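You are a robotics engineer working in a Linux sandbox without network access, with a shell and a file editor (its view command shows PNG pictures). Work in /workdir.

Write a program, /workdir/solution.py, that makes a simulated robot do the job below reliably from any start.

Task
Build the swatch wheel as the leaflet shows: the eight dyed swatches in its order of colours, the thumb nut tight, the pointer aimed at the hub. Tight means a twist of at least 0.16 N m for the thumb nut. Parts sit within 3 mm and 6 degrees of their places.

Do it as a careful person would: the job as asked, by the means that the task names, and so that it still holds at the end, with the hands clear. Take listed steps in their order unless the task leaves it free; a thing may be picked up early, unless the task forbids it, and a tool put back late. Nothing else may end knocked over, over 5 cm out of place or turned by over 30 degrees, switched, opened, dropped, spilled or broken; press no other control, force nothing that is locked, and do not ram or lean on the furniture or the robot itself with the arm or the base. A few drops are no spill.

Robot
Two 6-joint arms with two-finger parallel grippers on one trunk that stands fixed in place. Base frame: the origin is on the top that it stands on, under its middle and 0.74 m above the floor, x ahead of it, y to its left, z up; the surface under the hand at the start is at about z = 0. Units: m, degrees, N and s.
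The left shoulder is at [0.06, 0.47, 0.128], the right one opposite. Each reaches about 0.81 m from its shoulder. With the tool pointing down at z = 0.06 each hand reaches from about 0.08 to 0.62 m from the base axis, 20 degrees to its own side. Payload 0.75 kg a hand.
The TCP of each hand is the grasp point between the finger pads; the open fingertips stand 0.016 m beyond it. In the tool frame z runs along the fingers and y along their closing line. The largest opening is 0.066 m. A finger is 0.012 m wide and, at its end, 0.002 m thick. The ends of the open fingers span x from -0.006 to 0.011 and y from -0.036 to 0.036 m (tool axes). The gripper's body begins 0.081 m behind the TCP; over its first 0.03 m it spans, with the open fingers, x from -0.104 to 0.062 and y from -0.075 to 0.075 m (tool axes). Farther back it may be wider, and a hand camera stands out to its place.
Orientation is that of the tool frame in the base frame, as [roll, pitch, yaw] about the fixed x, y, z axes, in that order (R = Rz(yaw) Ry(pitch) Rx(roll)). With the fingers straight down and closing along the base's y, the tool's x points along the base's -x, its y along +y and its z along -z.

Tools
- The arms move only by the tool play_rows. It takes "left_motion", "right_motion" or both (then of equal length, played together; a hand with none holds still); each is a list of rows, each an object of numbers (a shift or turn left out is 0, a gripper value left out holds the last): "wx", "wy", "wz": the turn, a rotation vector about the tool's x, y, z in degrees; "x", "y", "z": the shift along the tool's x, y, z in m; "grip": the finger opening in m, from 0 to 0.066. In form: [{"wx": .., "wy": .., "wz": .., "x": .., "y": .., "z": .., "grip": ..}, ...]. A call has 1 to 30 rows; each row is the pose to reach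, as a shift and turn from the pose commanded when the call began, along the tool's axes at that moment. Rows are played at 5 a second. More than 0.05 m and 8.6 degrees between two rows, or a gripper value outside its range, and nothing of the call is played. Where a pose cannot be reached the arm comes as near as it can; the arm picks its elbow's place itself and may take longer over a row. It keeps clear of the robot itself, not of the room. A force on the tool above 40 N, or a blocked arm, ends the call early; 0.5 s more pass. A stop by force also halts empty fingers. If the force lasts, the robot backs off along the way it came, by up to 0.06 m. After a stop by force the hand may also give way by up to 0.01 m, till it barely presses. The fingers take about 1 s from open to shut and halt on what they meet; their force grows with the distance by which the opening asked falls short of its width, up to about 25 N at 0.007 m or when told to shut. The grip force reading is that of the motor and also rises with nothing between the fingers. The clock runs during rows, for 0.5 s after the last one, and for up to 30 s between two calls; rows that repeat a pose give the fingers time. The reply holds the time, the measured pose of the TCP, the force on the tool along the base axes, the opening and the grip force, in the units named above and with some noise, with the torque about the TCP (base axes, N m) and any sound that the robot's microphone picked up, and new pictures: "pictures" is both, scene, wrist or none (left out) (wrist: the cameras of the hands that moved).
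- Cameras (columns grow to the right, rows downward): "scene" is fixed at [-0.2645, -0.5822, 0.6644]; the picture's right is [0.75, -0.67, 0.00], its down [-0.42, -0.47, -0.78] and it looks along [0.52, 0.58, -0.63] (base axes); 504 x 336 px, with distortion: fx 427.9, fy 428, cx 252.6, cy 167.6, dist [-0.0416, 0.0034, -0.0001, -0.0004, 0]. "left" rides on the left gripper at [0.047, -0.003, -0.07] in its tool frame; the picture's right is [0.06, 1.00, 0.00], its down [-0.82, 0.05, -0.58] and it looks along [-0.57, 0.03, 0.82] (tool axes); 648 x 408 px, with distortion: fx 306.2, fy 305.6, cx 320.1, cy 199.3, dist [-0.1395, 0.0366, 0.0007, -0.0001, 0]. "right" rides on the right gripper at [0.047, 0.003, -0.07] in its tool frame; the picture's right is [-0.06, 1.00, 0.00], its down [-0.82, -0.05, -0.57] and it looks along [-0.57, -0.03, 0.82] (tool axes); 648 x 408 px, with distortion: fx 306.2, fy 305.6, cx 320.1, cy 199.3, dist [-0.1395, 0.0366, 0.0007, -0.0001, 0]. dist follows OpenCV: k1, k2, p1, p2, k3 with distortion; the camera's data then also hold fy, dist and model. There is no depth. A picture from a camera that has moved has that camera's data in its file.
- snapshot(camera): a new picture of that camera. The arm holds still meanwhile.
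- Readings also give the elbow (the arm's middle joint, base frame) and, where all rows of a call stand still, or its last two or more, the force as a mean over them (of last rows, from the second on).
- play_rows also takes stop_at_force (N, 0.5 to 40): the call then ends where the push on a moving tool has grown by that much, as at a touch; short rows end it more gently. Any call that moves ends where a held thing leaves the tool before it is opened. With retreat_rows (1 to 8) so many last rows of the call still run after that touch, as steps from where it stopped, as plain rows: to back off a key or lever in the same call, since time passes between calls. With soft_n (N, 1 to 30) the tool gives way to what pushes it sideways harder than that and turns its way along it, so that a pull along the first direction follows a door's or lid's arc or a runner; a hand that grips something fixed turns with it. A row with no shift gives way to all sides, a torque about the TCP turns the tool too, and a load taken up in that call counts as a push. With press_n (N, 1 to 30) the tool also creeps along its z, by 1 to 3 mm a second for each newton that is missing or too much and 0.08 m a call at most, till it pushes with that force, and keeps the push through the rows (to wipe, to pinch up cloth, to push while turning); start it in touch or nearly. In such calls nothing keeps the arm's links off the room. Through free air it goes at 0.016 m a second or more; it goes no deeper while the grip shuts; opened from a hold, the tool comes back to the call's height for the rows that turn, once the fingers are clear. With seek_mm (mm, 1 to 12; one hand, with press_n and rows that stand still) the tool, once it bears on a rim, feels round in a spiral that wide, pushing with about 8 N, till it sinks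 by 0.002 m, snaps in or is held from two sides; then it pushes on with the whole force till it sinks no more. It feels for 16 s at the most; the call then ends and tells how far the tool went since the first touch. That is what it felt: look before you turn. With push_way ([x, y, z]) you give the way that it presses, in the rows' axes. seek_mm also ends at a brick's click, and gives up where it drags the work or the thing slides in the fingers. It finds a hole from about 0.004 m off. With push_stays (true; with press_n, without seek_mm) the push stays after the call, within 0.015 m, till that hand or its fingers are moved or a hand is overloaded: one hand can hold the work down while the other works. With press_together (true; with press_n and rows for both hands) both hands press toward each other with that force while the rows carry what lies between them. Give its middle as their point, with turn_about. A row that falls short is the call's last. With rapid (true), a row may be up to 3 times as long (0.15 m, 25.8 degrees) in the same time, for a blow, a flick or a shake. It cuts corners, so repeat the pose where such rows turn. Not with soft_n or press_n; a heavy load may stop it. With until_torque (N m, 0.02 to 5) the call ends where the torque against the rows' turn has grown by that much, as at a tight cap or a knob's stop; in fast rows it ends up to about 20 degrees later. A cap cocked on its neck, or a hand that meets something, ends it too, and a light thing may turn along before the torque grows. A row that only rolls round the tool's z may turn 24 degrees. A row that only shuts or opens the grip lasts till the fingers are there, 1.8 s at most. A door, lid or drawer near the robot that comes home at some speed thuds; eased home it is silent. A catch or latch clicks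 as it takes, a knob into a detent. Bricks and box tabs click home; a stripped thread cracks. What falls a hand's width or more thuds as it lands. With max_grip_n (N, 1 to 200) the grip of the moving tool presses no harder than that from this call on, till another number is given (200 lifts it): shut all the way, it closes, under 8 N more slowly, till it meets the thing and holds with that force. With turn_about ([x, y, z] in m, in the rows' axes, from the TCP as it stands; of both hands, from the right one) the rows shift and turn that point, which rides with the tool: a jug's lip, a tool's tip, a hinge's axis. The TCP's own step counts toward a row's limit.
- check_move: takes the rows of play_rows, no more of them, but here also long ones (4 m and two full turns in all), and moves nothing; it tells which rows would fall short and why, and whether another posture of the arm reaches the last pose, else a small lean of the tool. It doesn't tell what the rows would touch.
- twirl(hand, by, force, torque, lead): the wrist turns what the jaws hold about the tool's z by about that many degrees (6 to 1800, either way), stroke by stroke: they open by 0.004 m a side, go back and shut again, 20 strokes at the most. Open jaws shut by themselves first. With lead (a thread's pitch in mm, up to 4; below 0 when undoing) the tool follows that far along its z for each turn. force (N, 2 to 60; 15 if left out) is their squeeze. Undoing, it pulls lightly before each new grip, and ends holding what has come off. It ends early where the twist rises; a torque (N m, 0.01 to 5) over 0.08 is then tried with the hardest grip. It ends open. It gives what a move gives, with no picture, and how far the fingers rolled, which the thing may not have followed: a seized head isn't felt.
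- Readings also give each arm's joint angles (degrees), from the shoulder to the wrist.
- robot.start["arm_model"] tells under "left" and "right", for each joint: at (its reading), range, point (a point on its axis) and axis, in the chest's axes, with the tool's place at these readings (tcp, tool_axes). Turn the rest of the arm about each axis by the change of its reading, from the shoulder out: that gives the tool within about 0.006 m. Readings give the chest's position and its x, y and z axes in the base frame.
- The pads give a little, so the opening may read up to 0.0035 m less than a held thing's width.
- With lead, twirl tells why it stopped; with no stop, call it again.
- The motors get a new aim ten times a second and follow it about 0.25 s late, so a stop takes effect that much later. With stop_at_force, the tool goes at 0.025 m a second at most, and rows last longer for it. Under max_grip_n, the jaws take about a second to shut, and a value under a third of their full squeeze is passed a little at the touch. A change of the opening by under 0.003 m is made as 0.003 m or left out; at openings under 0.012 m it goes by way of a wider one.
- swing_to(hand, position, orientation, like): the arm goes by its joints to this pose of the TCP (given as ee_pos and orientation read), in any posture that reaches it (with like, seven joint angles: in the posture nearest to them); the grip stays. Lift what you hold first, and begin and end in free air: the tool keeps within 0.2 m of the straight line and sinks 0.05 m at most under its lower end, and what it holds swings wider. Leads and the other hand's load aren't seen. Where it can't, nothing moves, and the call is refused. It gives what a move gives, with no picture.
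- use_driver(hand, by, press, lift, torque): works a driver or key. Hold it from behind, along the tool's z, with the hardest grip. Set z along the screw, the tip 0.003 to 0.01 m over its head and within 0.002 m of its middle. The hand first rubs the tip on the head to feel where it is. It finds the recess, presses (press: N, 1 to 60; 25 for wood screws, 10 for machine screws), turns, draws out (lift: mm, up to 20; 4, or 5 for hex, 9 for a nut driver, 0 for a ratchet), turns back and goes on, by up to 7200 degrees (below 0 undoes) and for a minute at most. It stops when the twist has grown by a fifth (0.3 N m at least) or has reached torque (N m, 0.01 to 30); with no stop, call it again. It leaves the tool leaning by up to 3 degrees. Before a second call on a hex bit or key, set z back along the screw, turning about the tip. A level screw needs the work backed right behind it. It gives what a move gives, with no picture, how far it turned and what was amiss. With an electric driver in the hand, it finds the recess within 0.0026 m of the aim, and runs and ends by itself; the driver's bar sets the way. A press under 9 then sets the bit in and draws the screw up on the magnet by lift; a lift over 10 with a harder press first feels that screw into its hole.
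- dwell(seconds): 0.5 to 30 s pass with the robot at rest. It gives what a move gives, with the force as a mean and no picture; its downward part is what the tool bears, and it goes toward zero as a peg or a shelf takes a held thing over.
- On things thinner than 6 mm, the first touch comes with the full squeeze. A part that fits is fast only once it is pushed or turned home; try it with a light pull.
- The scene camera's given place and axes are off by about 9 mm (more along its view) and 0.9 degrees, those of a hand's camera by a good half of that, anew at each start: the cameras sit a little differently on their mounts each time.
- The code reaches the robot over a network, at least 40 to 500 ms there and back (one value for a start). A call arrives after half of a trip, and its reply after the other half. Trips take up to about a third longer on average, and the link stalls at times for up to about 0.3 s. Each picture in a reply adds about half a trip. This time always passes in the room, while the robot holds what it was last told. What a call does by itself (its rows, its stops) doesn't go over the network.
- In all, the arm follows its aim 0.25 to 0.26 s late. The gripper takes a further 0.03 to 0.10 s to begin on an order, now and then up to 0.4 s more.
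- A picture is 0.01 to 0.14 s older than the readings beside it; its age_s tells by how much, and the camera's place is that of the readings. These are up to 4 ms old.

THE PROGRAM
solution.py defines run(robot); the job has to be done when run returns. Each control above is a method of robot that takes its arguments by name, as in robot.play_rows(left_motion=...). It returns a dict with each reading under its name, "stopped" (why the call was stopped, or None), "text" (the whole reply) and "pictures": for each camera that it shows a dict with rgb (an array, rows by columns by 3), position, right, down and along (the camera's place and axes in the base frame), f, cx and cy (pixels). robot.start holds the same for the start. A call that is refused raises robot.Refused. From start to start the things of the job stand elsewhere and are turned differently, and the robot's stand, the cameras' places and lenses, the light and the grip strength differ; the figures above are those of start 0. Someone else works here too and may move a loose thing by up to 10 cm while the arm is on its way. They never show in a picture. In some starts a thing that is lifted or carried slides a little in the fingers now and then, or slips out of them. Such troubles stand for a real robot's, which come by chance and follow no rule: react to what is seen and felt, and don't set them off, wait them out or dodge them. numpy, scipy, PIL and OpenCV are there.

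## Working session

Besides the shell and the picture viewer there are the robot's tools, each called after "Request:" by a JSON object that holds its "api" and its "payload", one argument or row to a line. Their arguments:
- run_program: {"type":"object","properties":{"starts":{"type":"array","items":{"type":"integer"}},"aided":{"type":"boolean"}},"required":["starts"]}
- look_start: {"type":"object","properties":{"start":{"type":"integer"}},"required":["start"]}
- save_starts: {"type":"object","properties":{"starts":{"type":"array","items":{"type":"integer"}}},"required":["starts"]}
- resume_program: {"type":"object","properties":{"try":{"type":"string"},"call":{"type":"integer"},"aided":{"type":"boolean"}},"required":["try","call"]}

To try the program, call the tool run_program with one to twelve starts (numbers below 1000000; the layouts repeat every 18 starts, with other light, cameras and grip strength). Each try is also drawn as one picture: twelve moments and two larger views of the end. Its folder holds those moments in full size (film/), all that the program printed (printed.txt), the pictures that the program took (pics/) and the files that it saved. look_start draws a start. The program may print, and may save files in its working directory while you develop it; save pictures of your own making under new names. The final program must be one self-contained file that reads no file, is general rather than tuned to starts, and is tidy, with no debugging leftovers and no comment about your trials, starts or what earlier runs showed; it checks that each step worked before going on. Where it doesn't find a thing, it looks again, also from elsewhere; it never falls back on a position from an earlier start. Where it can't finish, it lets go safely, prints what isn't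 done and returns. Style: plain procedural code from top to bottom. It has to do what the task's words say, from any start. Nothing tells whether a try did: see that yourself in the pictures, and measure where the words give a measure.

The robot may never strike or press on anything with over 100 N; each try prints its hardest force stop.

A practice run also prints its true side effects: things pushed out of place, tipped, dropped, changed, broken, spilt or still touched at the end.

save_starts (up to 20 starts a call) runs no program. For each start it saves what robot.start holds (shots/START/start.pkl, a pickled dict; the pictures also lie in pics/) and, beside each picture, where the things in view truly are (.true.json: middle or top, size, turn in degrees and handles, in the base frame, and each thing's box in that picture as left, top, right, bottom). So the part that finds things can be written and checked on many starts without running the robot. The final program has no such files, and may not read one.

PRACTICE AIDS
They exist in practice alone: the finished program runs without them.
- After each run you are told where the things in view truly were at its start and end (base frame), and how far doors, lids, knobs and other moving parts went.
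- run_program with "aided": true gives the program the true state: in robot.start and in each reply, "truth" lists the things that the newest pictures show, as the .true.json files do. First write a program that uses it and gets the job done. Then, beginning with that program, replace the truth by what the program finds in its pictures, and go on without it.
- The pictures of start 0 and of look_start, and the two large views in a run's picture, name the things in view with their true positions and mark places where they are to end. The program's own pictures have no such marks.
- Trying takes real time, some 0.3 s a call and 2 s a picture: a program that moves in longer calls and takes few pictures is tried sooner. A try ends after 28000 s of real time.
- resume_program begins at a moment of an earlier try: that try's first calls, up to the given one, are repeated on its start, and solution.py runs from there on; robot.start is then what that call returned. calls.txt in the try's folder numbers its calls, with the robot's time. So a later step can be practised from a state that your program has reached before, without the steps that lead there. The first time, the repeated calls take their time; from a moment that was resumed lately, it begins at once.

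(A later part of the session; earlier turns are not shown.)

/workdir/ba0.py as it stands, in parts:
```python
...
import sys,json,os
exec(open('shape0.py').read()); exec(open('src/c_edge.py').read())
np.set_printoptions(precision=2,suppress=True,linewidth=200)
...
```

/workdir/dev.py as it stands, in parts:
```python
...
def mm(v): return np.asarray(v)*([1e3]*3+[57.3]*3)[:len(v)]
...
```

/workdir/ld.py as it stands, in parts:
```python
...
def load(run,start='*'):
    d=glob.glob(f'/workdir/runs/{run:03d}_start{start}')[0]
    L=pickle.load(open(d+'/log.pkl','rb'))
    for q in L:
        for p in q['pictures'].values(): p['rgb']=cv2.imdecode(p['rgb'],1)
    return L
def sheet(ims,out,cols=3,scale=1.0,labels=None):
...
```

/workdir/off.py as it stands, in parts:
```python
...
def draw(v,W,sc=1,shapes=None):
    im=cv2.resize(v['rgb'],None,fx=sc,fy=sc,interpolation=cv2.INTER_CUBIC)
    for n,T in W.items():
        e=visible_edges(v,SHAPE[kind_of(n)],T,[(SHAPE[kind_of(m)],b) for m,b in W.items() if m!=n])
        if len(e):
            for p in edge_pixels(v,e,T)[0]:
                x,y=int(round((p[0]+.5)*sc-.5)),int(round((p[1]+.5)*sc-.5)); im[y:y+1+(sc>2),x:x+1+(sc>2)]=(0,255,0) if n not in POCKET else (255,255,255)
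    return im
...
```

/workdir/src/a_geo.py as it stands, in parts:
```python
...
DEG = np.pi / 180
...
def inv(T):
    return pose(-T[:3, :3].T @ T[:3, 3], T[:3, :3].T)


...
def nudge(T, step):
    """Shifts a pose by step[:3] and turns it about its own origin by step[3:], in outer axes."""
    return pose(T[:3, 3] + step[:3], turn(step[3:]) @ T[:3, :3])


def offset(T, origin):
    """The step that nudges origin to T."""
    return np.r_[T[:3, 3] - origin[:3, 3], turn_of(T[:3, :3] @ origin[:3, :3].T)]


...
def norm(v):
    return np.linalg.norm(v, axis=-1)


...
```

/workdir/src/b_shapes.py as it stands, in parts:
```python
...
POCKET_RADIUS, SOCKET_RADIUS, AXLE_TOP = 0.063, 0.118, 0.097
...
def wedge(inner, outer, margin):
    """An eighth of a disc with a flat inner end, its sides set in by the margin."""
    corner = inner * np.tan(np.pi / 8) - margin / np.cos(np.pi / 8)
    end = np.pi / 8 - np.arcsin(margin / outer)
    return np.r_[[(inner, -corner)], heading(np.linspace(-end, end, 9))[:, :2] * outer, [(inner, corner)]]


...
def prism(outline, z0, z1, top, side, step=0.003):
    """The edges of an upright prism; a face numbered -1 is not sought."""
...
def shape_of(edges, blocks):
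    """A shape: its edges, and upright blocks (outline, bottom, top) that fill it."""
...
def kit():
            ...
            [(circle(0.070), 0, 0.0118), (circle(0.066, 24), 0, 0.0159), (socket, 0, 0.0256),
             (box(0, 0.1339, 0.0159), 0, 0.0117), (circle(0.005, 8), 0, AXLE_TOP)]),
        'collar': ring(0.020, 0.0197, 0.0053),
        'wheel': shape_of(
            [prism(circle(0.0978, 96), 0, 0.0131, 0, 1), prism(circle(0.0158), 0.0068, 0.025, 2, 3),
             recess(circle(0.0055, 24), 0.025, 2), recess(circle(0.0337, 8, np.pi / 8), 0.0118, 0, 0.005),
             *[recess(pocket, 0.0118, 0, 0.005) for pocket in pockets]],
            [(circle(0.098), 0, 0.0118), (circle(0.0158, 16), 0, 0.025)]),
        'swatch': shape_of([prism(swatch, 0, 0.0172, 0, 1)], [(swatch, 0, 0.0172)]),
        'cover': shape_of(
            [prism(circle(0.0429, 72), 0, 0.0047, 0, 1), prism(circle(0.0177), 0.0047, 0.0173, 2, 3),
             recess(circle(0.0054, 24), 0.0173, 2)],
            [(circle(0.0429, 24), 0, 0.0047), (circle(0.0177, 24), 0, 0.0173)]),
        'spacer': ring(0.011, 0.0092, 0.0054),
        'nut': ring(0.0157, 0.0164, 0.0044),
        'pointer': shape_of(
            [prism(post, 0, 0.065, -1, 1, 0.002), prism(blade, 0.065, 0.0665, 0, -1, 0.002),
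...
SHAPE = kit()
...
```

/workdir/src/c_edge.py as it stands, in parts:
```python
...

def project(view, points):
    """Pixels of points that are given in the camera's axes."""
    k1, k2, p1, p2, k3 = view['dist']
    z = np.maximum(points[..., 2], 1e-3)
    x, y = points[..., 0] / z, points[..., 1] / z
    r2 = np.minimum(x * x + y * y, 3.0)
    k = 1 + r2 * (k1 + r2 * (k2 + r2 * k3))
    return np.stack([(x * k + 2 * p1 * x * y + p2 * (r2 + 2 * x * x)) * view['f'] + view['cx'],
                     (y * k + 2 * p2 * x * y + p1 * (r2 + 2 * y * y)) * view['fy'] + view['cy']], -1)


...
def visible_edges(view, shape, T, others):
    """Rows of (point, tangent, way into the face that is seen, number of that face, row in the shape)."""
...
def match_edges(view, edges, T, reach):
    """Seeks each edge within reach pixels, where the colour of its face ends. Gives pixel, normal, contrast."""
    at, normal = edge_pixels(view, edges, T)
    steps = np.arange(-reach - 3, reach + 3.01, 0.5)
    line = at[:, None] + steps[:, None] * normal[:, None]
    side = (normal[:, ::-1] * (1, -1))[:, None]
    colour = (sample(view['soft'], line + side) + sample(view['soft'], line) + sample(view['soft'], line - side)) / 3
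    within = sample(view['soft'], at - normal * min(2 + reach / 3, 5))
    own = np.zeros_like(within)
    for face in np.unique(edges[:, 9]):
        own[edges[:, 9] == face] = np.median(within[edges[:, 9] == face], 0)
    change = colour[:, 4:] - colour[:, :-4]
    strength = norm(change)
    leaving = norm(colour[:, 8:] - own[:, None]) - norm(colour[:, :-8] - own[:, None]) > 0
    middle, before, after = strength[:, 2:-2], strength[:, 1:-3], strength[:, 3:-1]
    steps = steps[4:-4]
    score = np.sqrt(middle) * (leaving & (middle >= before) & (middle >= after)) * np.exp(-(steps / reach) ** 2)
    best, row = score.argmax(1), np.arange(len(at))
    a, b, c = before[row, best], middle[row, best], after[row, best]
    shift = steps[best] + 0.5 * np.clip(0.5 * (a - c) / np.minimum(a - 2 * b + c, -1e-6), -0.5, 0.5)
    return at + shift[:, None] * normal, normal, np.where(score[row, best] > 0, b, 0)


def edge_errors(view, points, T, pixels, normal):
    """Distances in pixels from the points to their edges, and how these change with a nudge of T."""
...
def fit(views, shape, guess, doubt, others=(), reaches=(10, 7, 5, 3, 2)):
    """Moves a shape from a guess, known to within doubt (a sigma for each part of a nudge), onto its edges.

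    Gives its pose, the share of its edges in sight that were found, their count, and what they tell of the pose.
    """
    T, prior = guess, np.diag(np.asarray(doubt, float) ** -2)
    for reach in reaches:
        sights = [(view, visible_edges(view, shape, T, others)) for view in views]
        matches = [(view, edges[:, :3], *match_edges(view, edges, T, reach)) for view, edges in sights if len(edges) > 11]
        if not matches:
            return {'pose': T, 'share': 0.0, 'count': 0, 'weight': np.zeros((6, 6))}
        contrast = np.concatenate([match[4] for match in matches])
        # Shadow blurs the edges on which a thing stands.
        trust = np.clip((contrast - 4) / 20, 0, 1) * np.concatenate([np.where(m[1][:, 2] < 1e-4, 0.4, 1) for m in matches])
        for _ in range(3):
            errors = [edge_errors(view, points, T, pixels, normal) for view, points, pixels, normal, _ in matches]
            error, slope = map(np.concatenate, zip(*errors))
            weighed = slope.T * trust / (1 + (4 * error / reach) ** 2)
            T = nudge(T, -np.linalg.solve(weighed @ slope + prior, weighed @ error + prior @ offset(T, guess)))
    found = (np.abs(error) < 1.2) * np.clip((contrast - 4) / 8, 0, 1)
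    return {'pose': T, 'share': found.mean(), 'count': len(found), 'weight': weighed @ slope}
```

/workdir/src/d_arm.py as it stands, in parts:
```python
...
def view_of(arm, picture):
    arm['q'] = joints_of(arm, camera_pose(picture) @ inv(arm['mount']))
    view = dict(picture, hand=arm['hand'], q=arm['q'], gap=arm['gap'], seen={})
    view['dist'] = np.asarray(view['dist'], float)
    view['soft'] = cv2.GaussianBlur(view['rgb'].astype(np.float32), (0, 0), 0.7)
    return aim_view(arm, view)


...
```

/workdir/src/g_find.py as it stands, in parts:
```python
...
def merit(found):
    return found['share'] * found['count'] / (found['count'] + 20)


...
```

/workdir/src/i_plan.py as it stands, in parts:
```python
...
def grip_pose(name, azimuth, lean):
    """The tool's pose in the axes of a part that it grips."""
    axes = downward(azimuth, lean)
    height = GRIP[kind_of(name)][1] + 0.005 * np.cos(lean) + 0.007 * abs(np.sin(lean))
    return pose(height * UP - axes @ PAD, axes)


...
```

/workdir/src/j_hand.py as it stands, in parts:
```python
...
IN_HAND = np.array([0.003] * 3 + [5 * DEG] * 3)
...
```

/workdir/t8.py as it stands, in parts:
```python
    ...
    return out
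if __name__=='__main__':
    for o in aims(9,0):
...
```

```bash
cd /workdir && cat runs/010_start0/notes.txt | cut -c1-170 | head -230
```

```text
[0 284s] pick green right [ 58.92 -11.54 145.69 -18.52  50.98   6.99]
[3 294s]   loose green 0.9848485 66 [-0.86  0.43 -0.08 -0.7   0.29 -0.26]
[4 296s]     lower [-0.54  1.95 -1.25  0.09 -0.01 -0.08] [1.2 1.1 2.9]
[5 297s]     trim 1 [-0.25  0.25 -0.98 -0.45 -0.18 -0.24]
[6 299s]     lower [ 0.33  1.45  0.45 -0.29 -0.28  0.01] [-0.5  0.4  3.4]
[8 301s]     trim 2 [-0.68  0.53 -0.94 -0.64  0.11 -0.01]
[11 305s]   held green 1 0.85 60 [ 0.17  1.28 -0.69 -3.69 -4.78 -1.54] gap 53.40
[11 305s] put green inf [ 64.76  40.26  59.74   9.99  69.25 153.78]
[13 312s]   held green 1 0.8 60 [-0.17 -0.03  0.02  0.11  0.36  0.06] gap 53.40
[13 312s]   base wheel 0.53942657 185 [ 0.4  -0.06  0.16  0.17 -0.01 -0.12]
[14 313s]     trim 1 [-1.21 -0.96 -1.71 -0.63  0.94  0.26]
[15 315s]     lower [ 0.55 -0.86 -1.88 -0.28 -0.05 -0.03] [2.6 6.4 0.6]
[20 321s]     trim 5 [-0.22  0.35 -0.14  0.03  0.23 -0.06]
[21 323s]     lower [ 0.3  -0.38  1.34 -0.09 -0.07  0.24] [0.3 0.8 3.3]
[24 326s]   base wheel 0.69352525 241 [ 0.05 -0.26 -0.16 -0.01 -0.16  1.41]
[24 326s]   seated? green 1.0 66 [ 0.32 -0.37 -0.19  0.51  0.55  0.16]
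[24 326s]    truth green ([0.273, 0.067, 0.06], -178.0, 0, [0.051, 0.069]) 
[24 326s] CHECKPOINT green call 24
[24 326s] pick yellow right [ 32.76  28.58  87.19  -1.08  65.2  138.9 ]
[26 331s]   loose yellow 0.9775281 89 [ 0.49  0.02  0.2   0.05  0.19 -0.16]
[27 333s]     lower [-0.08  0.9   1.05 -0.11 -0.36 -0.12] [1.  1.7 1.6]
[27 333s]     trim 0 [-0.01  0.88  1.05 -0.11 -0.36 -0.12]
[28 335s]     lower [-0.16  0.86  1.46 -0.1  -0.28 -0.15] [1.6 0.4 1.5]
[29 337s]     trim 1 [ 0.92  0.63  0.56 -0.15 -0.47 -0.05]
[32 340s]   held yellow 1 0.9358974 78 [0.28 0.1  0.48 0.46 0.   0.4 ] gap 53.60
[32 340s] put yellow 1.06 [ 64.68  44.01  51.14  -0.28  86.37 -71.16]
[35 355s]   held yellow 8 0.66275406 83 [ 0.5  -0.07 -0.49 -0.94  1.86  0.04] gap 53.60
[35 355s]   base wheel 0.61310446 184 [-0.7  -0.35 -0.32 -0.26  0.12  0.4 ]
[38 359s]     trim 3 [-0.66 -0.43 -2.59 -0.55 -0.22  0.16]
[39 361s]     lower [-0.4   0.28 -1.03  0.08  0.13  0.21] [2.8 4.9 1.6]
[39 361s]     trim 0 [-0.45  0.31 -0.04  0.08  0.13  0.21]
[40 362s]     lower [ 1.01 -0.93  1.35  0.01 -0.35 -0.22] [1.1 3.4 2.5]
[43 366s]   base wheel 0.6132727 192 [ 0.12 -0.08  0.03 -0.03  0.03  0.02]
[43 366s]   seated? yellow 0.94222784 70 [-0.25 -1.    0.16  0.38 -0.16 -0.16]
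[43 366s]    truth yellow ([0.292, 0.023, 0.06], -133.0, 0, [0.051, 0.069]) 
[43 366s] CHECKPOINT yellow call 43
[43 366s] pick orange right [ 75.78  16.79 108.61 -18.35  53.42 -22.46]
[45 370s]   loose orange 0.92134833 89 [-0.51  0.26  0.12 -0.45 -0.19 -0.47]
[46 372s]     lower [ 0.24  0.38  0.04  0.32  0.07 -0.26] [0.7 0.6 2. ]
[46 372s]     trim 0 [ 0.23  0.43  0.03  0.32  0.07 -0.26]
[47 374s]     lower [ 0.87  0.51  0.23  0.16 -0.09 -0.18] [0.8 0.2 2.2]
[47 374s]     trim 0 [ 0.89  0.53  0.74  0.16 -0.09 -0.18]
[50 378s]   held orange 1 0.76666665 60 [ 1.41 -1.45 -0.13  4.59 -9.17  0.71] gap 53.60
[50 378s] put orange inf [  64.03   43.92   52.28  -11.42   84.7  -116.19]
[52 383s]   held orange 1 0.75 60 [-0.36 -0.16  0.15  2.01 -1.29  1.26] gap 53.60
[52 383s]   base wheel 0.57051253 130 [ 0.37  0.24  0.03 -0.13  0.1   0.08]
[53 384s]     trim 1 [ 0.66 -1.02  1.14  0.22  0.12 -0.24]
[54 386s]     lower [ 1.26 -1.02  0.95  0.24 -0.17 -0.29] [1.3 0.5 1.7]
[59 392s]     trim 5 [ 0.06  0.62 -1.46  0.41  0.24 -0.15]
[60 394s]     lower [ 0.73  0.56  2.68  0.63 -0.15 -0.24] [3.6 5.9 7.2]
[63 398s]   base wheel 0.6764492 154 [-0.24  0.63  0.06  0.13 -0.1  -0.8 ]
[63 398s]   seated? orange 1.0 66 [-0.18 -0.46 -0.2   1.22  0.31 -0.98]
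[63 398s]    truth orange ([0.337, 0.007, 0.06], -90.0, 0, [0.051, 0.069]) 
[63 398s] CHECKPOINT orange call 63
[63 398s] pick red right [ 44.81  20.83 100.71  -6.85  68.14 152.15]
[66 409s]   loose red 0.9230769 91 [0.44 0.03 0.04 0.1  0.05 0.13]
[67 411s]     lower [-0.88  0.88  2.07  0.27 -0.34  0.06] [-0.1  0.8  2.3]
[67 411s]     trim 0 [-0.82  0.93  2.06  0.27 -0.34  0.06]
[68 413s]     lower [ 0.04  1.64  0.7   0.38 -0.29  0.2 ] [1.2 0.1 2.9]
[69 415s]     trim 1 [ 0.09  0.15  0.67  0.07 -0.31  0.22]
[72 418s]   held red 8 0.68870336 85 [ 1.02 -0.77 -0.38  0.64  0.88  0.13] gap 53.60
[72 418s] put red 2.13 [57.63 45.78 48.43 -2.39 76.   12.46]
[74 425s]   held red 8 0.6585143 84 [ 0.09 -0.02  0.05  0.1   0.15  0.04] gap 53.60
[74 425s]   base wheel 0.8169142 152 [-0.27  0.54  0.09  0.05 -0.16  0.14]
[75 427s]     trim 1 [ 0.89 -0.    0.82  0.18  0.4  -0.31]
[76 428s]     lower [ 0.08 -2.73 -8.84 -0.52  0.26 -0.19] [6.8 8.7 1.3]
[84 438s]     trim 8 [ 0.12 -0.2  -0.1   0.05 -0.16  0.04]
[85 440s]     lower [-1.22 -0.85 -1.89  0.12  0.05  0.04] [3.1 4.5 4.1]
[88 444s]   base wheel 0.73599327 214 [-0.74 -0.12 -0.21 -0.06 -0.03 -0.48]
[88 444s]   seated? red 0.91780823 73 [-0.12  0.2  -0.51  0.12  0.59  0.82]
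[88 444s]    truth red ([0.38, 0.027, 0.06], -44.0, 0, [0.051, 0.069]) 
[88 444s] CHECKPOINT red call 88
[89 451s] turn wheel -163.04
[91 456s]   base wheel 0.8788642 268 [-0.18 -0.39 -0.2   0.45  0.02  0.01]
[92 458s]     lower [-0.39 -0.59  2.2  -0.05 -0.06  0.16] [ 0.5 -0.8  2.1]
[92 458s]     trim 0 [-0.38 -0.6   2.2  -0.05 -0.06  0.16]
[93 460s]     lower [-0.49 -0.24  0.93  0.03 -0.01  0.13] [ 1.1 -1.3  3.2]
[96 464s]     trim 3 [-0.3   0.02 -0.77  0.21  0.08  0.13]
[101 474s]   base wheel 0.56716037 284 [ 0.9   0.05  0.11 -0.25  0.07 -1.5 ]
[101 474s] pick pink right [ 24.35  11.17 115.3   -1.16  54.7  -90.6 ]
[104 488s]   loose pink 0.9775281 89 [-0.21  0.05 -0.15 -0.1  -0.08 -0.06]
[105 490s]     lower [ 0.88 -1.85  1.86  0.1  -0.02 -0.04] [0.5 0.6 1.8]
[106 491s]     trim 1 [-0.55 -0.47  1.87  0.5   0.28 -0.14]
[107 493s]     lower [-0.24 -0.81 -0.25 -0.15 -0.01 -0.28] [1.6 0.4 0.8]
[107 493s]     trim 0 [-0.24 -0.84  0.26 -0.15 -0.01 -0.28]
[110 497s]   held pink 8 0.56259745 84 [ 0.25  0.3  -0.08  1.   -0.08  0.09] gap 53.40
[110 497s] put pink 1.77 [ 67.89  48.19  43.6   -1.64  88.45 143.02]
[113 507s]   held pink 8 0.68793994 89 [-0.01 -0.03 -0.12  0.33  1.4   0.48] gap 53.40
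[113 507s]   base wheel 0.66134334 113 [ 0.28  0.21  0.15 -0.12  0.41 -0.09]
[115 510s]     trim 2 [-0.17 -0.26  1.81  0.39  0.4   0.05]
[116 512s]     lower [ 1.08 -1.03 -2.13  0.08  0.02 -0.1 ] [1.4 2.7 1.6]
[123 520s]     trim 7 [ 0.79 -0.19 -0.62  0.38 -0.32  0.01]
[124 522s]     lower [-0.64 -1.46 -1.84  0.03 -0.2   0.07] [2.3 3.4 2.3]
[127 526s]   base wheel 0.73295647 189 [ 0.52 -0.01  0.27 -0.05  0.17  0.73]
[127 526s]   seated? pink 0.94285715 70 [ 0.09 -1.3  -0.43  0.23 -0.44  0.11]
[127 526s]    truth pink ([0.275, 0.05, 0.06], -163.0, 0, [0.051, 0.069]) 
[127 526s] CHECKPOINT pink call 127
[127 526s] pick purple right [ 51.31   5.73 123.12  -0.95  52.19 -22.76]
[129 533s]   loose purple 0.9101124 89 [-0.35  0.35 -0.32 -0.27 -0.02 -0.49]
[130 535s]     lower [ 2.56  0.36  0.81  0.11 -0.01 -0.21] [0.8 0.8 2.2]
[131 536s]     trim 1 [-0.48 -1.18  0.67 -0.3   0.72  0.18]
[132 538s]     lower [ 0.22 -0.63 -0.39 -0.04 -0.11  0.04] [1.3 0.5 2.9]
[132 538s]     trim 0 [ 0.24 -0.64  0.11 -0.04 -0.11  0.04]
[135 542s]   held purple 1 0.76666665 60 [ 0.9  -1.38 -0.4   4.86 -8.93  1.22] gap 53.60
[135 542s] put purple inf [ 66.51  49.17  42.46  -9.26  95.13 -85.37]
[137 546s]   held purple 1 0.7861087 60 [-0.24 -0.04  0.15  0.27 -0.45  0.04] gap 53.60
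[137 546s]   base wheel 0.68026924 132 [-0.48 -0.9   0.17  0.08 -0.13  1.27]
[138 548s]     trim 1 [ 1.05  0.64  2.12  0.13 -0.33 -0.12]
[139 550s]     lower [-0.84 -0.84 -4.42 -0.26  0.21 -0.09] [3.6 7.7 1.3]
[144 556s]     trim 5 [-0.61  0.01  0.62  0.36 -0.1   0.03]
[145 558s]     lower [ 0.54  0.46  2.22  0.36 -0.32 -0.08] [-3.  -9.   2.2]
[148 562s]   base wheel 0.793741 149 [-0.47 -0.15 -0.08  0.15 -0.23 -1.68]
[148 562s]   seated? purple 0.8030303 66 [ 1.03 -0.42  1.88  1.83  0.67  0.85]
[148 562s]    truth purple ([0.305, 0.014, 0.06], -117.0, 0, [0.051, 0.069]) 
[148 562s] CHECKPOINT purple call 148
[148 562s] pick blue right [ 40.06  48.8   50.47  -0.85  81.87 123.99]
[152 577s]   loose blue 0.9775281 89 [ 0.57  0.4  -0.09 -0.04 -0.08 -0.27]
[153 580s]     lower [-0.82  0.82  2.22  0.23 -0.37  0.21] [0.5 0.4 1.9]
[153 580s]     trim 0 [-0.75  0.86  2.22  0.23 -0.37  0.21]
[154 582s]     lower [-1.52  0.31 -0.    0.   -0.19  0.16] [-2.7 -1.3  1.1]
[155 583s]     trim 1 [ 0.19  0.01  0.    0.04 -0.59  0.26]
[158 587s]   held blue 1 0.84745765 59 [ 0.7  -0.73 -0.18  5.37 -9.04  1.26] gap 53.40
[158 587s] put blue inf [  62.74   44.86   50.69  -11.54   83.69 -132.95]
[161 597s]   held blue 1 0.7966102 59 [-0.25 -0.17  0.02  1.22 -0.92  0.14] gap 53.40
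[161 597s]   base wheel 0.6874261 105 [ 0.19 -0.3   0.09 -0.15  0.14  0.72]
[163 600s]     trim 2 [ 0.16  0.48 -2.11  0.49  0.52 -0.17]
[164 601s]     lower [ 1.52 -2.03 -1.72  0.06 -0.03 -0.21] [2.  2.7 1. ]
[167 605s]     trim 3 [ 0.22  0.21 -0.68  0.68  0.28 -0.2 ]
[168 606s]     lower [ 0.39  0.15  2.72  0.68 -0.34 -0.25] [-1.1 -1.2  2.3]
[171 610s]   base wheel 0.7297769 115 [ 0.19  1.2  -0.08 -0.06 -0.09 -1.15]
[171 610s]   seated? blue 1.0 66 [ 0.81 -0.18 -0.15  0.7  -0.41 -0.08]
[171 610s]    truth blue ([0.353, 0.01, 0.06], -74.0, 0, [0.051, 0.069]) 
[171 610s] CHECKPOINT blue call 171
[173 620s] turn wheel -133.34
[175 625s]   base wheel 0.6753991 170 [-0.96 -0.04 -0.4   0.3  -0.09 -0.16]
[176 627s]     lower [ 0.51 -2.12  1.67 -0.02  0.01 -0.15] [ 1.2 -0.9  3.4]
[177 628s]     trim 1 [ 0.18  0.51  1.4   0.66  0.16 -0.16]
[178 630s]     lower [-0.31 -0.04 -1.09 -0.2  -0.12 -0.19] [ 0.8 -2.7  2.2]
[178 630s]     trim 0 [-0.29 -0.08 -0.59 -0.2  -0.12 -0.19]
[183 640s]   base wheel 0.6610652 163 [ 0.42  0.11 -0.02  0.08 -0.22 -0.65]
[183 640s] pick teal right [ 49.56  27.04  89.9   -0.95  64.2  -34.32]
[186 651s]   loose teal 0.9775281 89 [-0.32  0.34  0.07 -0.2  -0.14 -0.26]
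[187 653s]     lower [-0.33 -2.14  0.8   0.01  0.04  0.21] [1.6 0.4 1.9]
[188 654s]     trim 1 [-0.2  -0.14 -0.15  0.6  -0.03  0.09]
[189 656s]     lower [ 0.11 -2.19  1.73  0.25 -0.4  -0.03] [ 0.9 -0.8  1.6]
[191 658s]     trim 2 [ 0.19 -0.08 -0.93  0.67 -0.25 -0.15]
[194 662s]   held teal 1 0.78333336 60 [ 1.13 -0.99 -0.17  3.53 -8.59  0.89] gap 53.60
[194 662s] put teal inf [ 68.73  65.33  11.24  -3.52 112.46 -38.73]
[196 666s]   held teal 3 0.76666665 60 [ 0.15 -0.27 -0.12  1.26  0.14  0.18] gap 53.60
[196 666s]   base wheel 0.6119403 67 [-0.61 -0.45  0.3  -0.06  0.16  0.71]
[205 678s]     trim 8 [ -5.1  -17.19  -3.82   0.1   -0.14   0.07]
[206 680s]     lower [ -5.45 -11.82   4.35   0.85  -0.21  -0.07] [-1.9 -5.4  4.9]
[215 692s]     trim 8 [ -5.63 -16.3   -5.22  -0.17   0.1    0.27]
[216 694s]     lower [ -3.75 -10.93   0.21   0.26   0.02  -0.15] [-0.2 -1.5  2.5]
[219 697s]   base wheel 0.34210527 76 [ 0.58 -0.03  0.16  0.03  0.14  2.3 ]
[219 697s]   seated? teal 0.98245615 57 [ -7.35 -10.08   4.79   3.45   5.99  -3.86]
[220 704s] Traceback (most recent call last):
  File "solution.py", line 1529, in dev_run
    try: body(TAP)
         ~~~~^^^^^
  File "solution.py", line 1538, in body
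    for name in POCKET: mount(job,name)
                        ~~~~~^^^^^^^^^^
  File "solution.py", line 1474, in mount
    raise Trouble(f'no hand can take the {name}')
<run_path>.Trouble: no hand can take the teal

[220 704s] real 423.97 cpu 6.84
```

```bash
cd /workdir && cat > t16.py <<'E'
exec(open('off.py').read())
job=pickle.load(open('runs/010_start0/ck_green.pkl','rb')); L=load(10,0); arm=job['right']; ims=[]
for i,name,az in((11,'green',0),(32,'yellow',0),(50,'orange',0),(72,'red',0),(110,'pink',0),(135,'purple',0)):
    arm['gap']=.0535; v=view_of(arm,L[i]['pictures']['right']); best=None
    for az in(90,270):
      for lean in(0,10,-10):
        G=grip_pose(name,az*DEG,lean*DEG); f=fit([v],SHAPE['swatch'],v['tool']@inv(G),IN_HAND,[],(16,12,8,5,3,2))
        if best is None or merit(f)>merit(best[0]): best=f,az,G
    f,az,G=best; print(name,az,f['share'],f['count'],mm(offset(inv(v['tool'])@f['pose'],inv(grip_pose(name,az*DEG,0)))))
    ims.append(draw(v,{name:f['pose']},2)[100:660,330:980])
sheet(ims,'tmp/a.png',3)
E
python3 t16.py
```

```text
green 270 0.9289102 59 [ -0.38   0.55  -0.93  -0.42 -11.49   0.37]
yellow 90 0.96153843 78 [ 1.23 -0.03  0.67  0.65  0.77  0.4 ]
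orange 90 0.76666665 60 [ 0.91 -1.02 -0.57  4.68 -9.22  0.75]
red 270 0.6969771 84 [ 4.09 -0.2   0.97  0.85 11.07  0.4 ]
pink 270 0.5282351 82 [-0.15 -0.11  0.09 -0.09 -1.62 -0.47]
purple 90 0.78333336 60 [ 0.19 -0.95 -1.12  5.17 -9.69  1.03]
```

View /workdir/tmp/a.png

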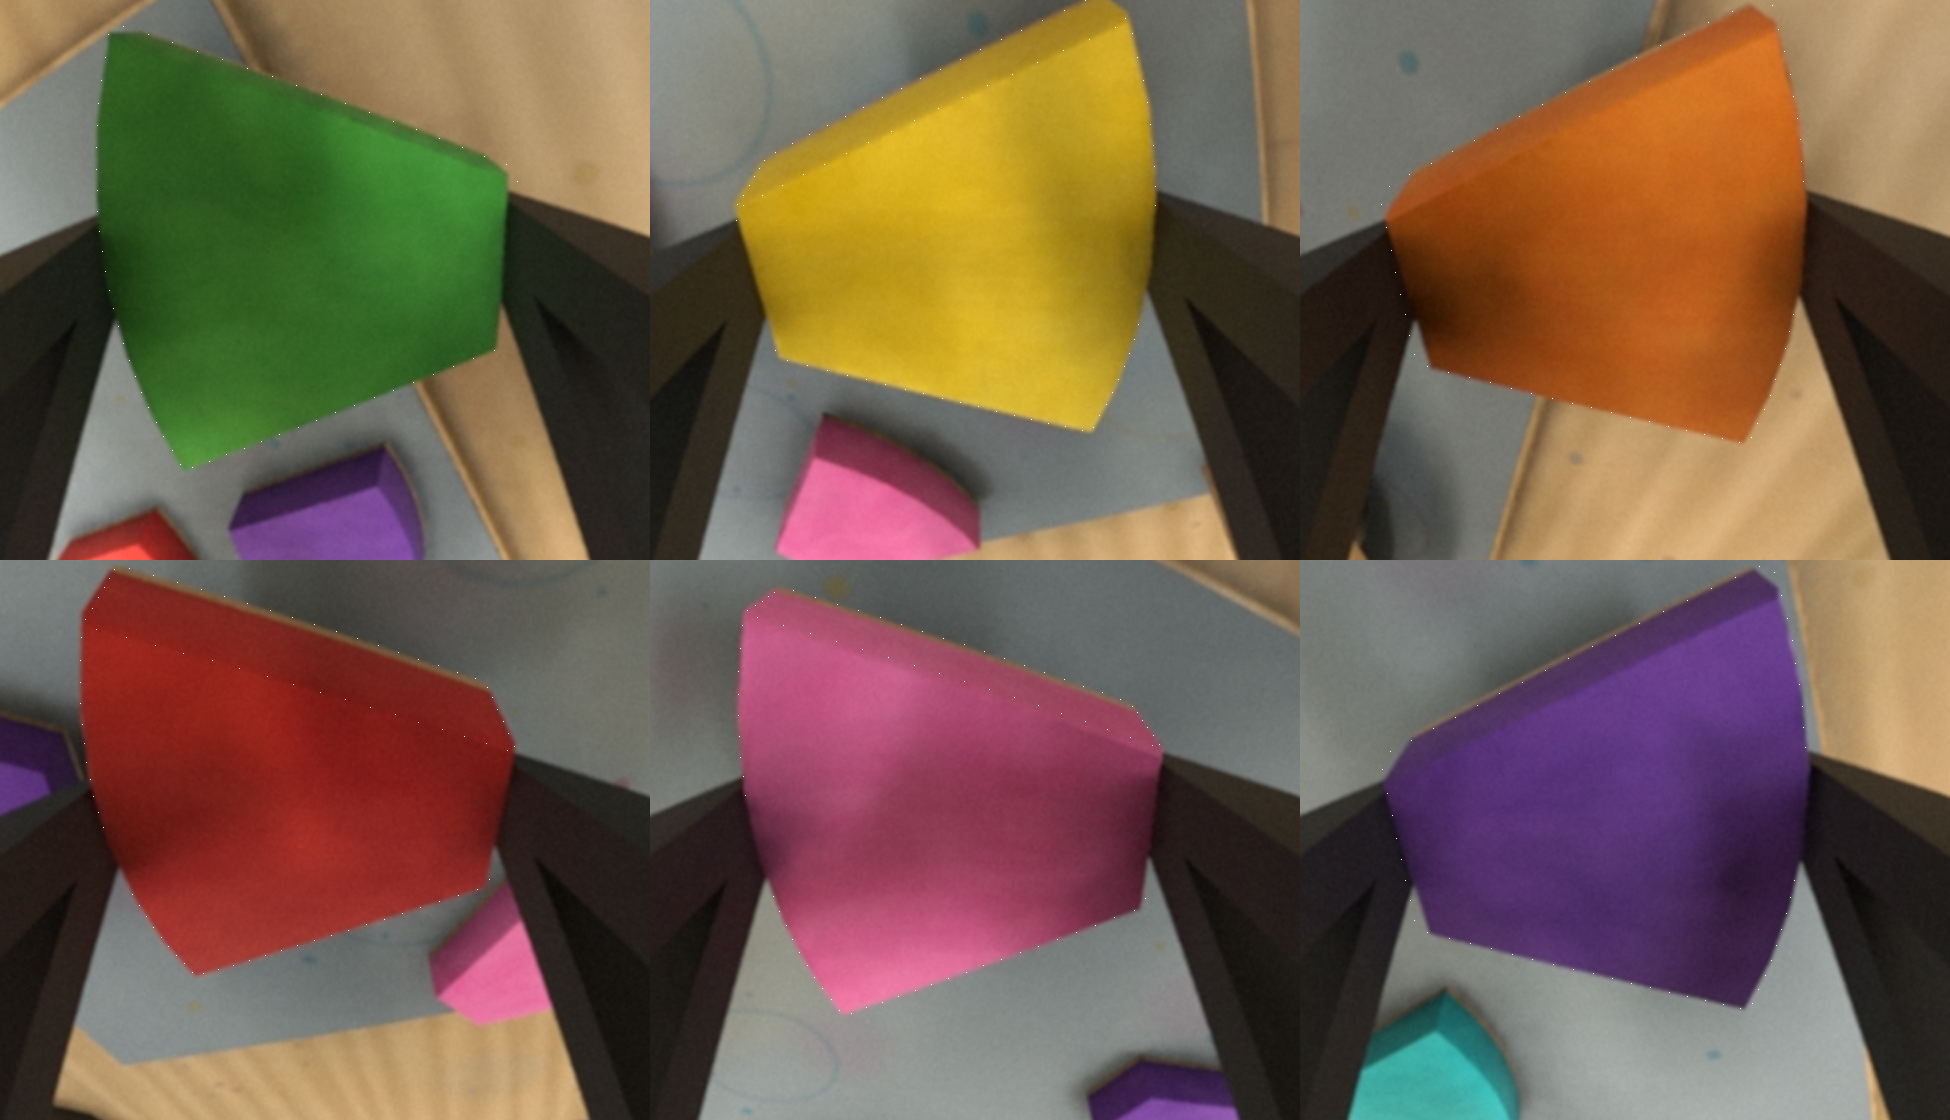

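```bash
cd /workdir && cat > t17.py <<'E'
exec(open('off.py').read())
job=pickle.load(open('runs/010_start0/ck_green.pkl','rb')); L=load(10,0); arm=job['right']; S=[]
for ids,name,az,lean in(((11,13),'green',270,None),((32,35),'yellow',90,0),((50,52),'orange',90,0),((72,74),'red',270,None),((110,113),'pink',270,0),((135,137),'purple',90,0),((158,161),'blue',90,0),((194,196),'teal',90,0)):
    for i in ids:
        arm['gap']=.0535; v=view_of(arm,L[i]['pictures']['right'])
        F=[(fit([v],SHAPE['swatch'],v['tool']@inv(grip_pose(name,az*DEG,l*DEG)),IN_HAND/2,[],(5,4,3,2,2)),l) for l in([0] if lean==0 else [10,-10])]
        f,l=max(F,key=lambda x:merit(x[0])); S.append((name,v,f['pose'],v['tool']@inv(grip_pose(name,az*DEG,l*DEG))))
        if __name__=='__main__' and len(sys.argv)<2: print(name,l,round(f['share'],2),f['count'],mm(offset(inv(v['tool'])@f['pose'],inv(grip_pose(name,az*DEG,l*DEG)))))
def mk(p):
    w=wedge(p['i']*1e-3,p['o']*1e-3,p['m']*1e-3)-(POCKET_RADIUS,0); return shape_of([prism(w,p['b']*1e-3,p['h']*1e-3,0,1)],[(w,p['b']*1e-3,p['h']*1e-3)])
def score(p):
    sh=mk(p); o=[]
    for n,v,T,_ in S[::2]:
        f=fit([v],sh,T,IN_HAND/2,[],(3,2)); e=visible_edges(v,sh,f['pose'],[]); px,n,c=match_edges(v,e,f['pose'],2); err,_=edge_errors(v,e[:,:3],f['pose'],px,n); o.append(np.mean((c>4)/(1+(err/.6)**2)))
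    return np.mean(o)
if len(sys.argv)<2:
  p=dict(i=35.9,o=89.7,m=2.3,h=17.2,b=0); best=score(p); print(best)
  for st in(.4,.2,.1):
    for k in 'imb':
        for d in(st,-st):
            while True:
                q=dict(p); q[k]+=d; s=score(q)
                if s<=best: break
                p,best=q,s
    print(best,{k:round(x,2) for k,x in p.items()},flush=True)
  n,v,T,_=S[8]; e=visible_edges(v,SHAPE['swatch'],T,[]); px,n,c=match_edges(v,e,T,2); err,_=edge_errors(v,e[:,:3],T,px,n); print(np.c_[e[:,:3]*1e3,err,c][::2].round(1).tolist())
E
python3 t17.py; grep -A12 '"red swatch"' shots/0/pics/000_scene.true.json | tr -d ' \n' | cut -c1-300
```

```text
green 10 0.71 53 [ 0.32 -0.13 -0.6  -0.52 -0.63  0.16]
green 10 0.83 53 [ 0.15 -0.13 -0.6  -0.51 -0.61  0.14]
yellow 0 0.95 78 [ 1.15 -0.03  0.77  0.81  0.55  0.45]
yellow 0 0.61 77 [ 1.27 -0.17  0.86  1.1  -0.55  0.72]
orange 0 0.68 79 [-0.07  0.01 -0.07  0.38 -1.1  -0.  ]
orange 0 0.58 78 [-0.03 -0.01 -0.26  0.42 -0.91  0.12]
red -10 0.68 84 [ 1.63 -0.28  0.29  0.65  0.66  0.27]
red -10 0.58 83 [ 1.3  -0.42  0.81  0.35  0.23  0.15]
pink 0 0.52 84 [-0.08 -0.11 -0.03  0.19 -1.05 -0.29]
pink 0 0.68 89 [-0.1  -0.2  -0.13  1.02  0.99  0.22]
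purple 0 0.73 78 [-0.89  0.22 -0.66  0.32 -0.48  0.11]
purple 0 0.64 81 [-0.28  0.02 -1.15  0.26 -0.99 -0.02]
blue 0 0.7 81 [ 0.14  0.08 -0.52  1.06  0.2   0.58]
blue 0 0.7 79 [ 0.27 -0.03 -0.71  1.36 -0.18  0.45]
teal 0 0.58 78 [ 0.35  0.13 -0.89 -0.03 -1.03 -0.08]
teal 0 0.73 80 [ 0.52 -0.02 -1.1   0.36 -0.06  0.02]
0.6012112494455077
0.6667126700789787 {'i': 35.5, 'o': 89.7, 'm': 2.3, 'h': 17.2, 'b': 2.0}
0.6756353767502309 {'i': 35.9, 'o': 89.7, 'm': 2.3, 'h': 17.2, 'b': 1.6}
0.6756353767502309 {'i': 35.9, 'o': 89.7, 'm': 2.3, 'h': 17.2, 'b': 1.6}
[[-25.7, -13.0, 17.2, 3.2, 0.0], [-20.1, -15.3, 17.2, -0.5, 1.8], [-14.4, -17.6, 17.2, 0.0, 2.5], [-8.8, -20.0, 17.2, 1.0, 4.7], [-3.2, -22.3, 17.2, 2.3, 7.1], [2.4, -24.6, 17.2, 2.9, 0.0], [8.1, -26.9, 17.2, 2.7, 0.0], [13.7, -29.3, 17.2, 2.7, 0.0], [19.3, -31.6, 17.2, 0.1, 10.3], [-27.1, -12.4, 4.3, -0.2, 29.7], [-27.1, -12.4, 10.0, -0.1, 31.0], [-27.1, -12.4, 15.8, 0.0, 30.7], [16.5, -30.4, 0.0, 1.6, 31.0], [10.9, -28.1, 0.0, 1.0, 32.7], [5.3, -25.8, 0.0, 1.2, 38.6], [-0.4, -23.5, 0.0, 1.3, 36.1], [-6.0, -21.1, 0.0, 1.2, 33.6], [-11.6, -18.8, 0.0, 1.2, 25.5], [-17.3, -16.5, 0.0, 1.5, 26.5], [-22.9, -14.1, 0.0, 1.4, 26.0], [21.2, -30.9, 17.2, -0.0, 60.0], [22.9, -25.7, 17.2, 0.8, 61.9], [20.7, -32.2, 7.2, -1.5, 32.9], [20.7, -32.2, 12.9, -1.6, 36.7], [23.6, -23.0, 17.2, -0.2, 48.7], [24.9, -17.7, 17.2, 0.2, 34.3], [25.8, -12.3, 17.2, 0.3, 38.5], [26.4, -6.8, 17.2, 0.4, 35.6], [26.4, 6.8, 17.2, 2.7, 0.0], [25.8, 12.3, 17.2, -0.0, 42.9], [24.9, 17.7, 17.2, 0.2, 38.2], [23.6, 23.0, 17.2, -0.1, 38.8], [22.0, 28.3, 17.2, -0.2, 43.2], [19.3, 31.6, 17.2, 2.7, 0.0], [13.7, 29.3, 17.2, 2.7, 0.0], [8.1, 26.9, 17.2, 0.2, 46.5], [2.4, 24.6, 17.2, -0.1, 48.0], [-3.2, 22.3, 17.2, -0.1, 44.6], [-8.8, 20.0, 17.2, 0.0, 34.3], [-14.4, 17.6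, 17.2, 0.3, 35.6], [-20.1, 15.3, 17.2, 2.7, 0.0], [-25.7, 13.0, 17.2, 2.7, 0.0]]
{"time_s":0.0,"things":[{"name":"wheelstand","centre":[0.335,0.038,0.057],"size":[0.204,0.14,0.097],"yaw":-90.0,"tilt":0,"foot_top_z":[0.009,0.106],"box":[237,119,307,180]},{"name":"bearingcollar","centre":[0.256,0.263,0.019],"size":[0.04,0.04,0.02],"yaw":47.0,"tilt":0,"foot_top_z":[0.009,0.029],"bo
```

```bash
cd /workdir && python3 - <<'E'
def sub(p,a,b):
    s=open(p).read(); assert a in s,(p,a); open(p,'w').write(s.replace(a,b))
sub('src/b_shapes.py',"shape_of([prism(swatch, 0, 0.0172, 0, 1)]","shape_of([prism(swatch, 0.0016, 0.0172, 0, 1)]")
sub('src/c_edge.py',"    change = colour[:, 4:] - colour[:, :-4]\n","    own += (within - own) * (MIX if reach <= 3 else MIX2)\n    change = colour[:, 4:] - colour[:, :-4]\n")
sub('src/c_edge.py',"weighed = slope.T * trust / (1 + (4 * error / reach) ** 2)","weighed = slope.T * trust / (1 + (4 * error / reach) ** 2) * (2 / reach) ** POW")
sub('src/c_edge.py',"def project(","MIX, MIX2, POW = 0, 0, 0\n\n\ndef project(")
E
cat > t18.py <<'E'
import sys; sys.argv.append('x'); exec(open('t17.py').read())
rng=np.random.default_rng(0); P=[np.zeros(6)]+[np.r_[rng.normal(0,.002),0,rng.normal(0,.002),0,rng.normal(0,6*DEG),0] for _ in range(5)]
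S=[(n,v,fit([v],SHAPE['swatch'],T,IN_HAND/2,[],(3,2))['pose'],G) for n,v,T,G in S]
for MIX,MIX2,POW,R in[(0,0,0,(16,12,8,5,3,2)),(.7,0,0,(16,12,8,5,3,2)),(.7,0,2,(16,12,8,5,3,2)),(.7,0,3,(16,12,8,5,3,2)),(.7,0,3,(12,8,6,4,3,2)),(.7,.4,3,(12,8,6,4,3,2)),(.7,0,2,(8,6,5,4,3,2)),(.7,0,2,(6,4,3,2))]:
    ok=[];sh=[];bad=[]
    for n,v,T,G in S:
        for p in P:
            g=v['tool']@nudge(inv(v['tool'])@G,p); f=fit([v],SHAPE['swatch'],g,IN_HAND,[],R); e=offset(f['pose'],T); ok.append(norm(e[:3])<.0008 and norm(e[3:])<2.5*DEG); (sh if ok[-1] else bad).append(merit(f))
    print(MIX,MIX2,POW,R,np.array(ok).reshape(-1,6).mean(0),np.percentile(sh,[0,10,50]),np.percentile(bad,[50,90,100]),flush=True)
E
python3 t18.py
```

```text
0 0 0 (16, 12, 8, 5, 3, 2) [0.38 0.69 0.56 0.   0.81 0.44] [0.5  0.52 0.57] [0.59 0.65 0.71]
0.7 0 0 (16, 12, 8, 5, 3, 2) [0.31 0.62 0.5  0.   0.75 0.44] [0.57 0.57 0.62] [0.59 0.66 0.71]
0.7 0 2 (16, 12, 8, 5, 3, 2) [0.62 0.75 0.81 0.06 0.81 0.31] [0.56 0.57 0.63] [0.58 0.71 0.71]
0.7 0 3 (16, 12, 8, 5, 3, 2) [0.88 0.81 0.75 0.06 0.88 0.44] [0.53 0.57 0.63] [0.57 0.71 0.71]
0.7 0 3 (12, 8, 6, 4, 3, 2) [0.88 0.75 0.75 0.12 0.69 0.44] [0.48 0.57 0.64] [0.52 0.71 0.71]
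0.7 0.4 3 (12, 8, 6, 4, 3, 2) [0.88 0.81 0.81 0.12 0.69 0.44] [0.5  0.57 0.65] [0.52 0.71 0.71]
0.7 0 2 (8, 6, 5, 4, 3, 2) [0.94 0.88 0.88 0.12 0.69 0.62] [0.44 0.57 0.64] [0.51 0.69 0.71]
0.7 0 2 (6, 4, 3, 2) [0.94 0.88 0.88 0.12 0.56 0.31] [0.42 0.57 0.63] [0.38 0.69 0.71]
```

```bash
cd /workdir && cat > t18.py <<'E'
import sys; sys.argv.append('x'); exec(open('t17.py').read())
rng=np.random.default_rng(0); P=[np.zeros(6)]+[np.r_[rng.normal(0,.002),0,rng.normal(0,.002),0,rng.normal(0,6*DEG),0] for _ in range(5)]; print([mm(p) for p in P])
D=np.array([.004,.0005,.004,.7*DEG,10*DEG,1*DEG])
def loc(v):
    b=inv(v['tool']); return dict(v,camera=b@v['camera'],blinds=[(s,b@T,g) for s,T,g in v['blinds']])
MIX=.7
S=[(n,loc(v),fit([loc(v)],SHAPE['swatch'],inv(v['tool'])@T,D/2,[],(3,2))['pose'],inv(v['tool'])@G) for n,v,T,G in S]
for MIX,MIX2,POW,R in[(.7,0,0,(16,12,8,5,3,2)),(.7,0,2,(16,12,8,5,3,2)),(.7,0,2,(12,8,6,4,3,2)),(.7,.4,2,(12,8,6,4,3,2)),(.7,0,2,(8,6,5,4,3,2))]:
    ok=[];sh=[];bad=[];pk=[]
    for n,v,T,G in S:
        b=[]
        for p in P:
            f=fit([v],SHAPE['swatch'],nudge(G,p),D,[],R); e=offset(f['pose'],T); ok.append(norm(e[:3])<.0008 and norm(e[3:])<2.5*DEG); (sh if ok[-1] else bad).append(merit(f)); b.append((merit(f),ok[-1],mm(e)))
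        b=max(b,key=lambda x:x[0]); pk.append(b[1])
        if not b[1]: print('   ',n,b)
    print(MIX,MIX2,POW,R,np.array(ok).reshape(-1,6).mean(0),np.percentile(sh,[0,10,50]),np.percentile(bad,[50,90,100]),np.mean(pk),flush=True)
E
python3 t18.py
```

```text
[array([0., 0., 0., 0., 0., 0.]), array([ 0.25,  0.  , -0.26,  0.  ,  3.84,  0.  ]), array([ 0.21,  0.  , -1.07,  0.  ,  2.17,  0.  ]), array([ 2.61,  0.  ,  1.89,  0.  , -4.22,  0.  ]), array([-2.53,  0.  , -1.25,  0.  ,  0.25,  0.  ]), array([-4.65,  0.  , -0.44,  0.  , -7.48,  0.  ])]
    green (np.float32(0.7064484), np.False_, array([ 1.5 ,  0.62, -1.19,  0.25, -1.09,  0.19]))
    green (np.float32(0.70886075), np.False_, array([ 1.59,  0.59, -1.27,  0.35, -0.76,  0.43]))
    yellow (np.float32(0.6582141), np.False_, array([ 0.35,  0.09, -0.58, -1.23,  2.72, -0.28]))
0.7 0 0 (16, 12, 8, 5, 3, 2) [0.31 0.75 0.56 0.   0.75 0.62] [0.57 0.57 0.62] [0.53 0.71 0.71] 0.8125
    green (np.float32(0.7065454), np.False_, array([ 1.45,  0.61, -1.15,  0.21, -1.25,  0.15]))
    green (np.float32(0.70886075), np.False_, array([ 1.59,  0.59, -1.27,  0.35, -0.76,  0.43]))
    yellow (np.float32(0.6656012), np.False_, array([ 0.37,  0.09, -0.61, -1.24,  2.82, -0.3 ]))
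    orange (np.float32(0.6375), np.False_, array([ 2.81, -0.83, -2.17, -0.38, -2.17, -0.63]))
0.7 0 2 (16, 12, 8, 5, 3, 2) [0.31 0.81 0.75 0.   0.75 0.62] [0.57 0.58 0.63] [0.52 0.71 0.71] 0.75
    green (np.float32(0.7064368), np.False_, array([ 1.46,  0.62, -1.16,  0.21, -1.24,  0.15]))
    green (np.float32(0.70886075), np.False_, array([ 1.58,  0.59, -1.26,  0.35, -0.78,  0.43]))
    yellow (np.float32(0.6583436), np.False_, array([ 0.36,  0.09, -0.58, -1.23,  2.72, -0.29]))
0.7 0 2 (12, 8, 6, 4, 3, 2) [0.81 0.81 0.81 0.06 0.81 0.62] [0.56 0.57 0.65] [0.52 0.71 0.71] 0.8125
    green (np.float32(0.7064153), np.False_, array([ 1.49,  0.62, -1.18,  0.23, -1.14,  0.18]))
    green (np.float32(0.70886075), np.False_, array([ 1.59,  0.59, -1.27,  0.35, -0.76,  0.43]))
    yellow (np.float32(0.6927616), np.False_, array([ 0.42,  0.08, -0.71, -1.36,  3.33, -0.31]))
0.7 0.4 2 (12, 8, 6, 4, 3, 2) [0.81 0.88 0.81 0.06 0.81 0.62] [0.56 0.58 0.66] [0.51 0.71 0.71] 0.8125
    green (np.float32(0.7063329), np.False_, array([ 1.46,  0.62, -1.16,  0.21, -1.22,  0.15]))
    yellow (np.float32(0.6561449), np.False_, array([ 0.39,  0.09, -0.63, -1.27,  2.94, -0.32]))
    teal (np.float32(0.70331043), np.False_, array([-0.72,  0.24,  0.51, -0.16,  0.71,  0.06]))
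0.7 0 2 (8, 6, 5, 4, 3, 2) [0.88 0.88 0.88 0.12 0.69 0.56] [0.5  0.57 0.66] [0.5  0.71 0.71] 0.8125
```

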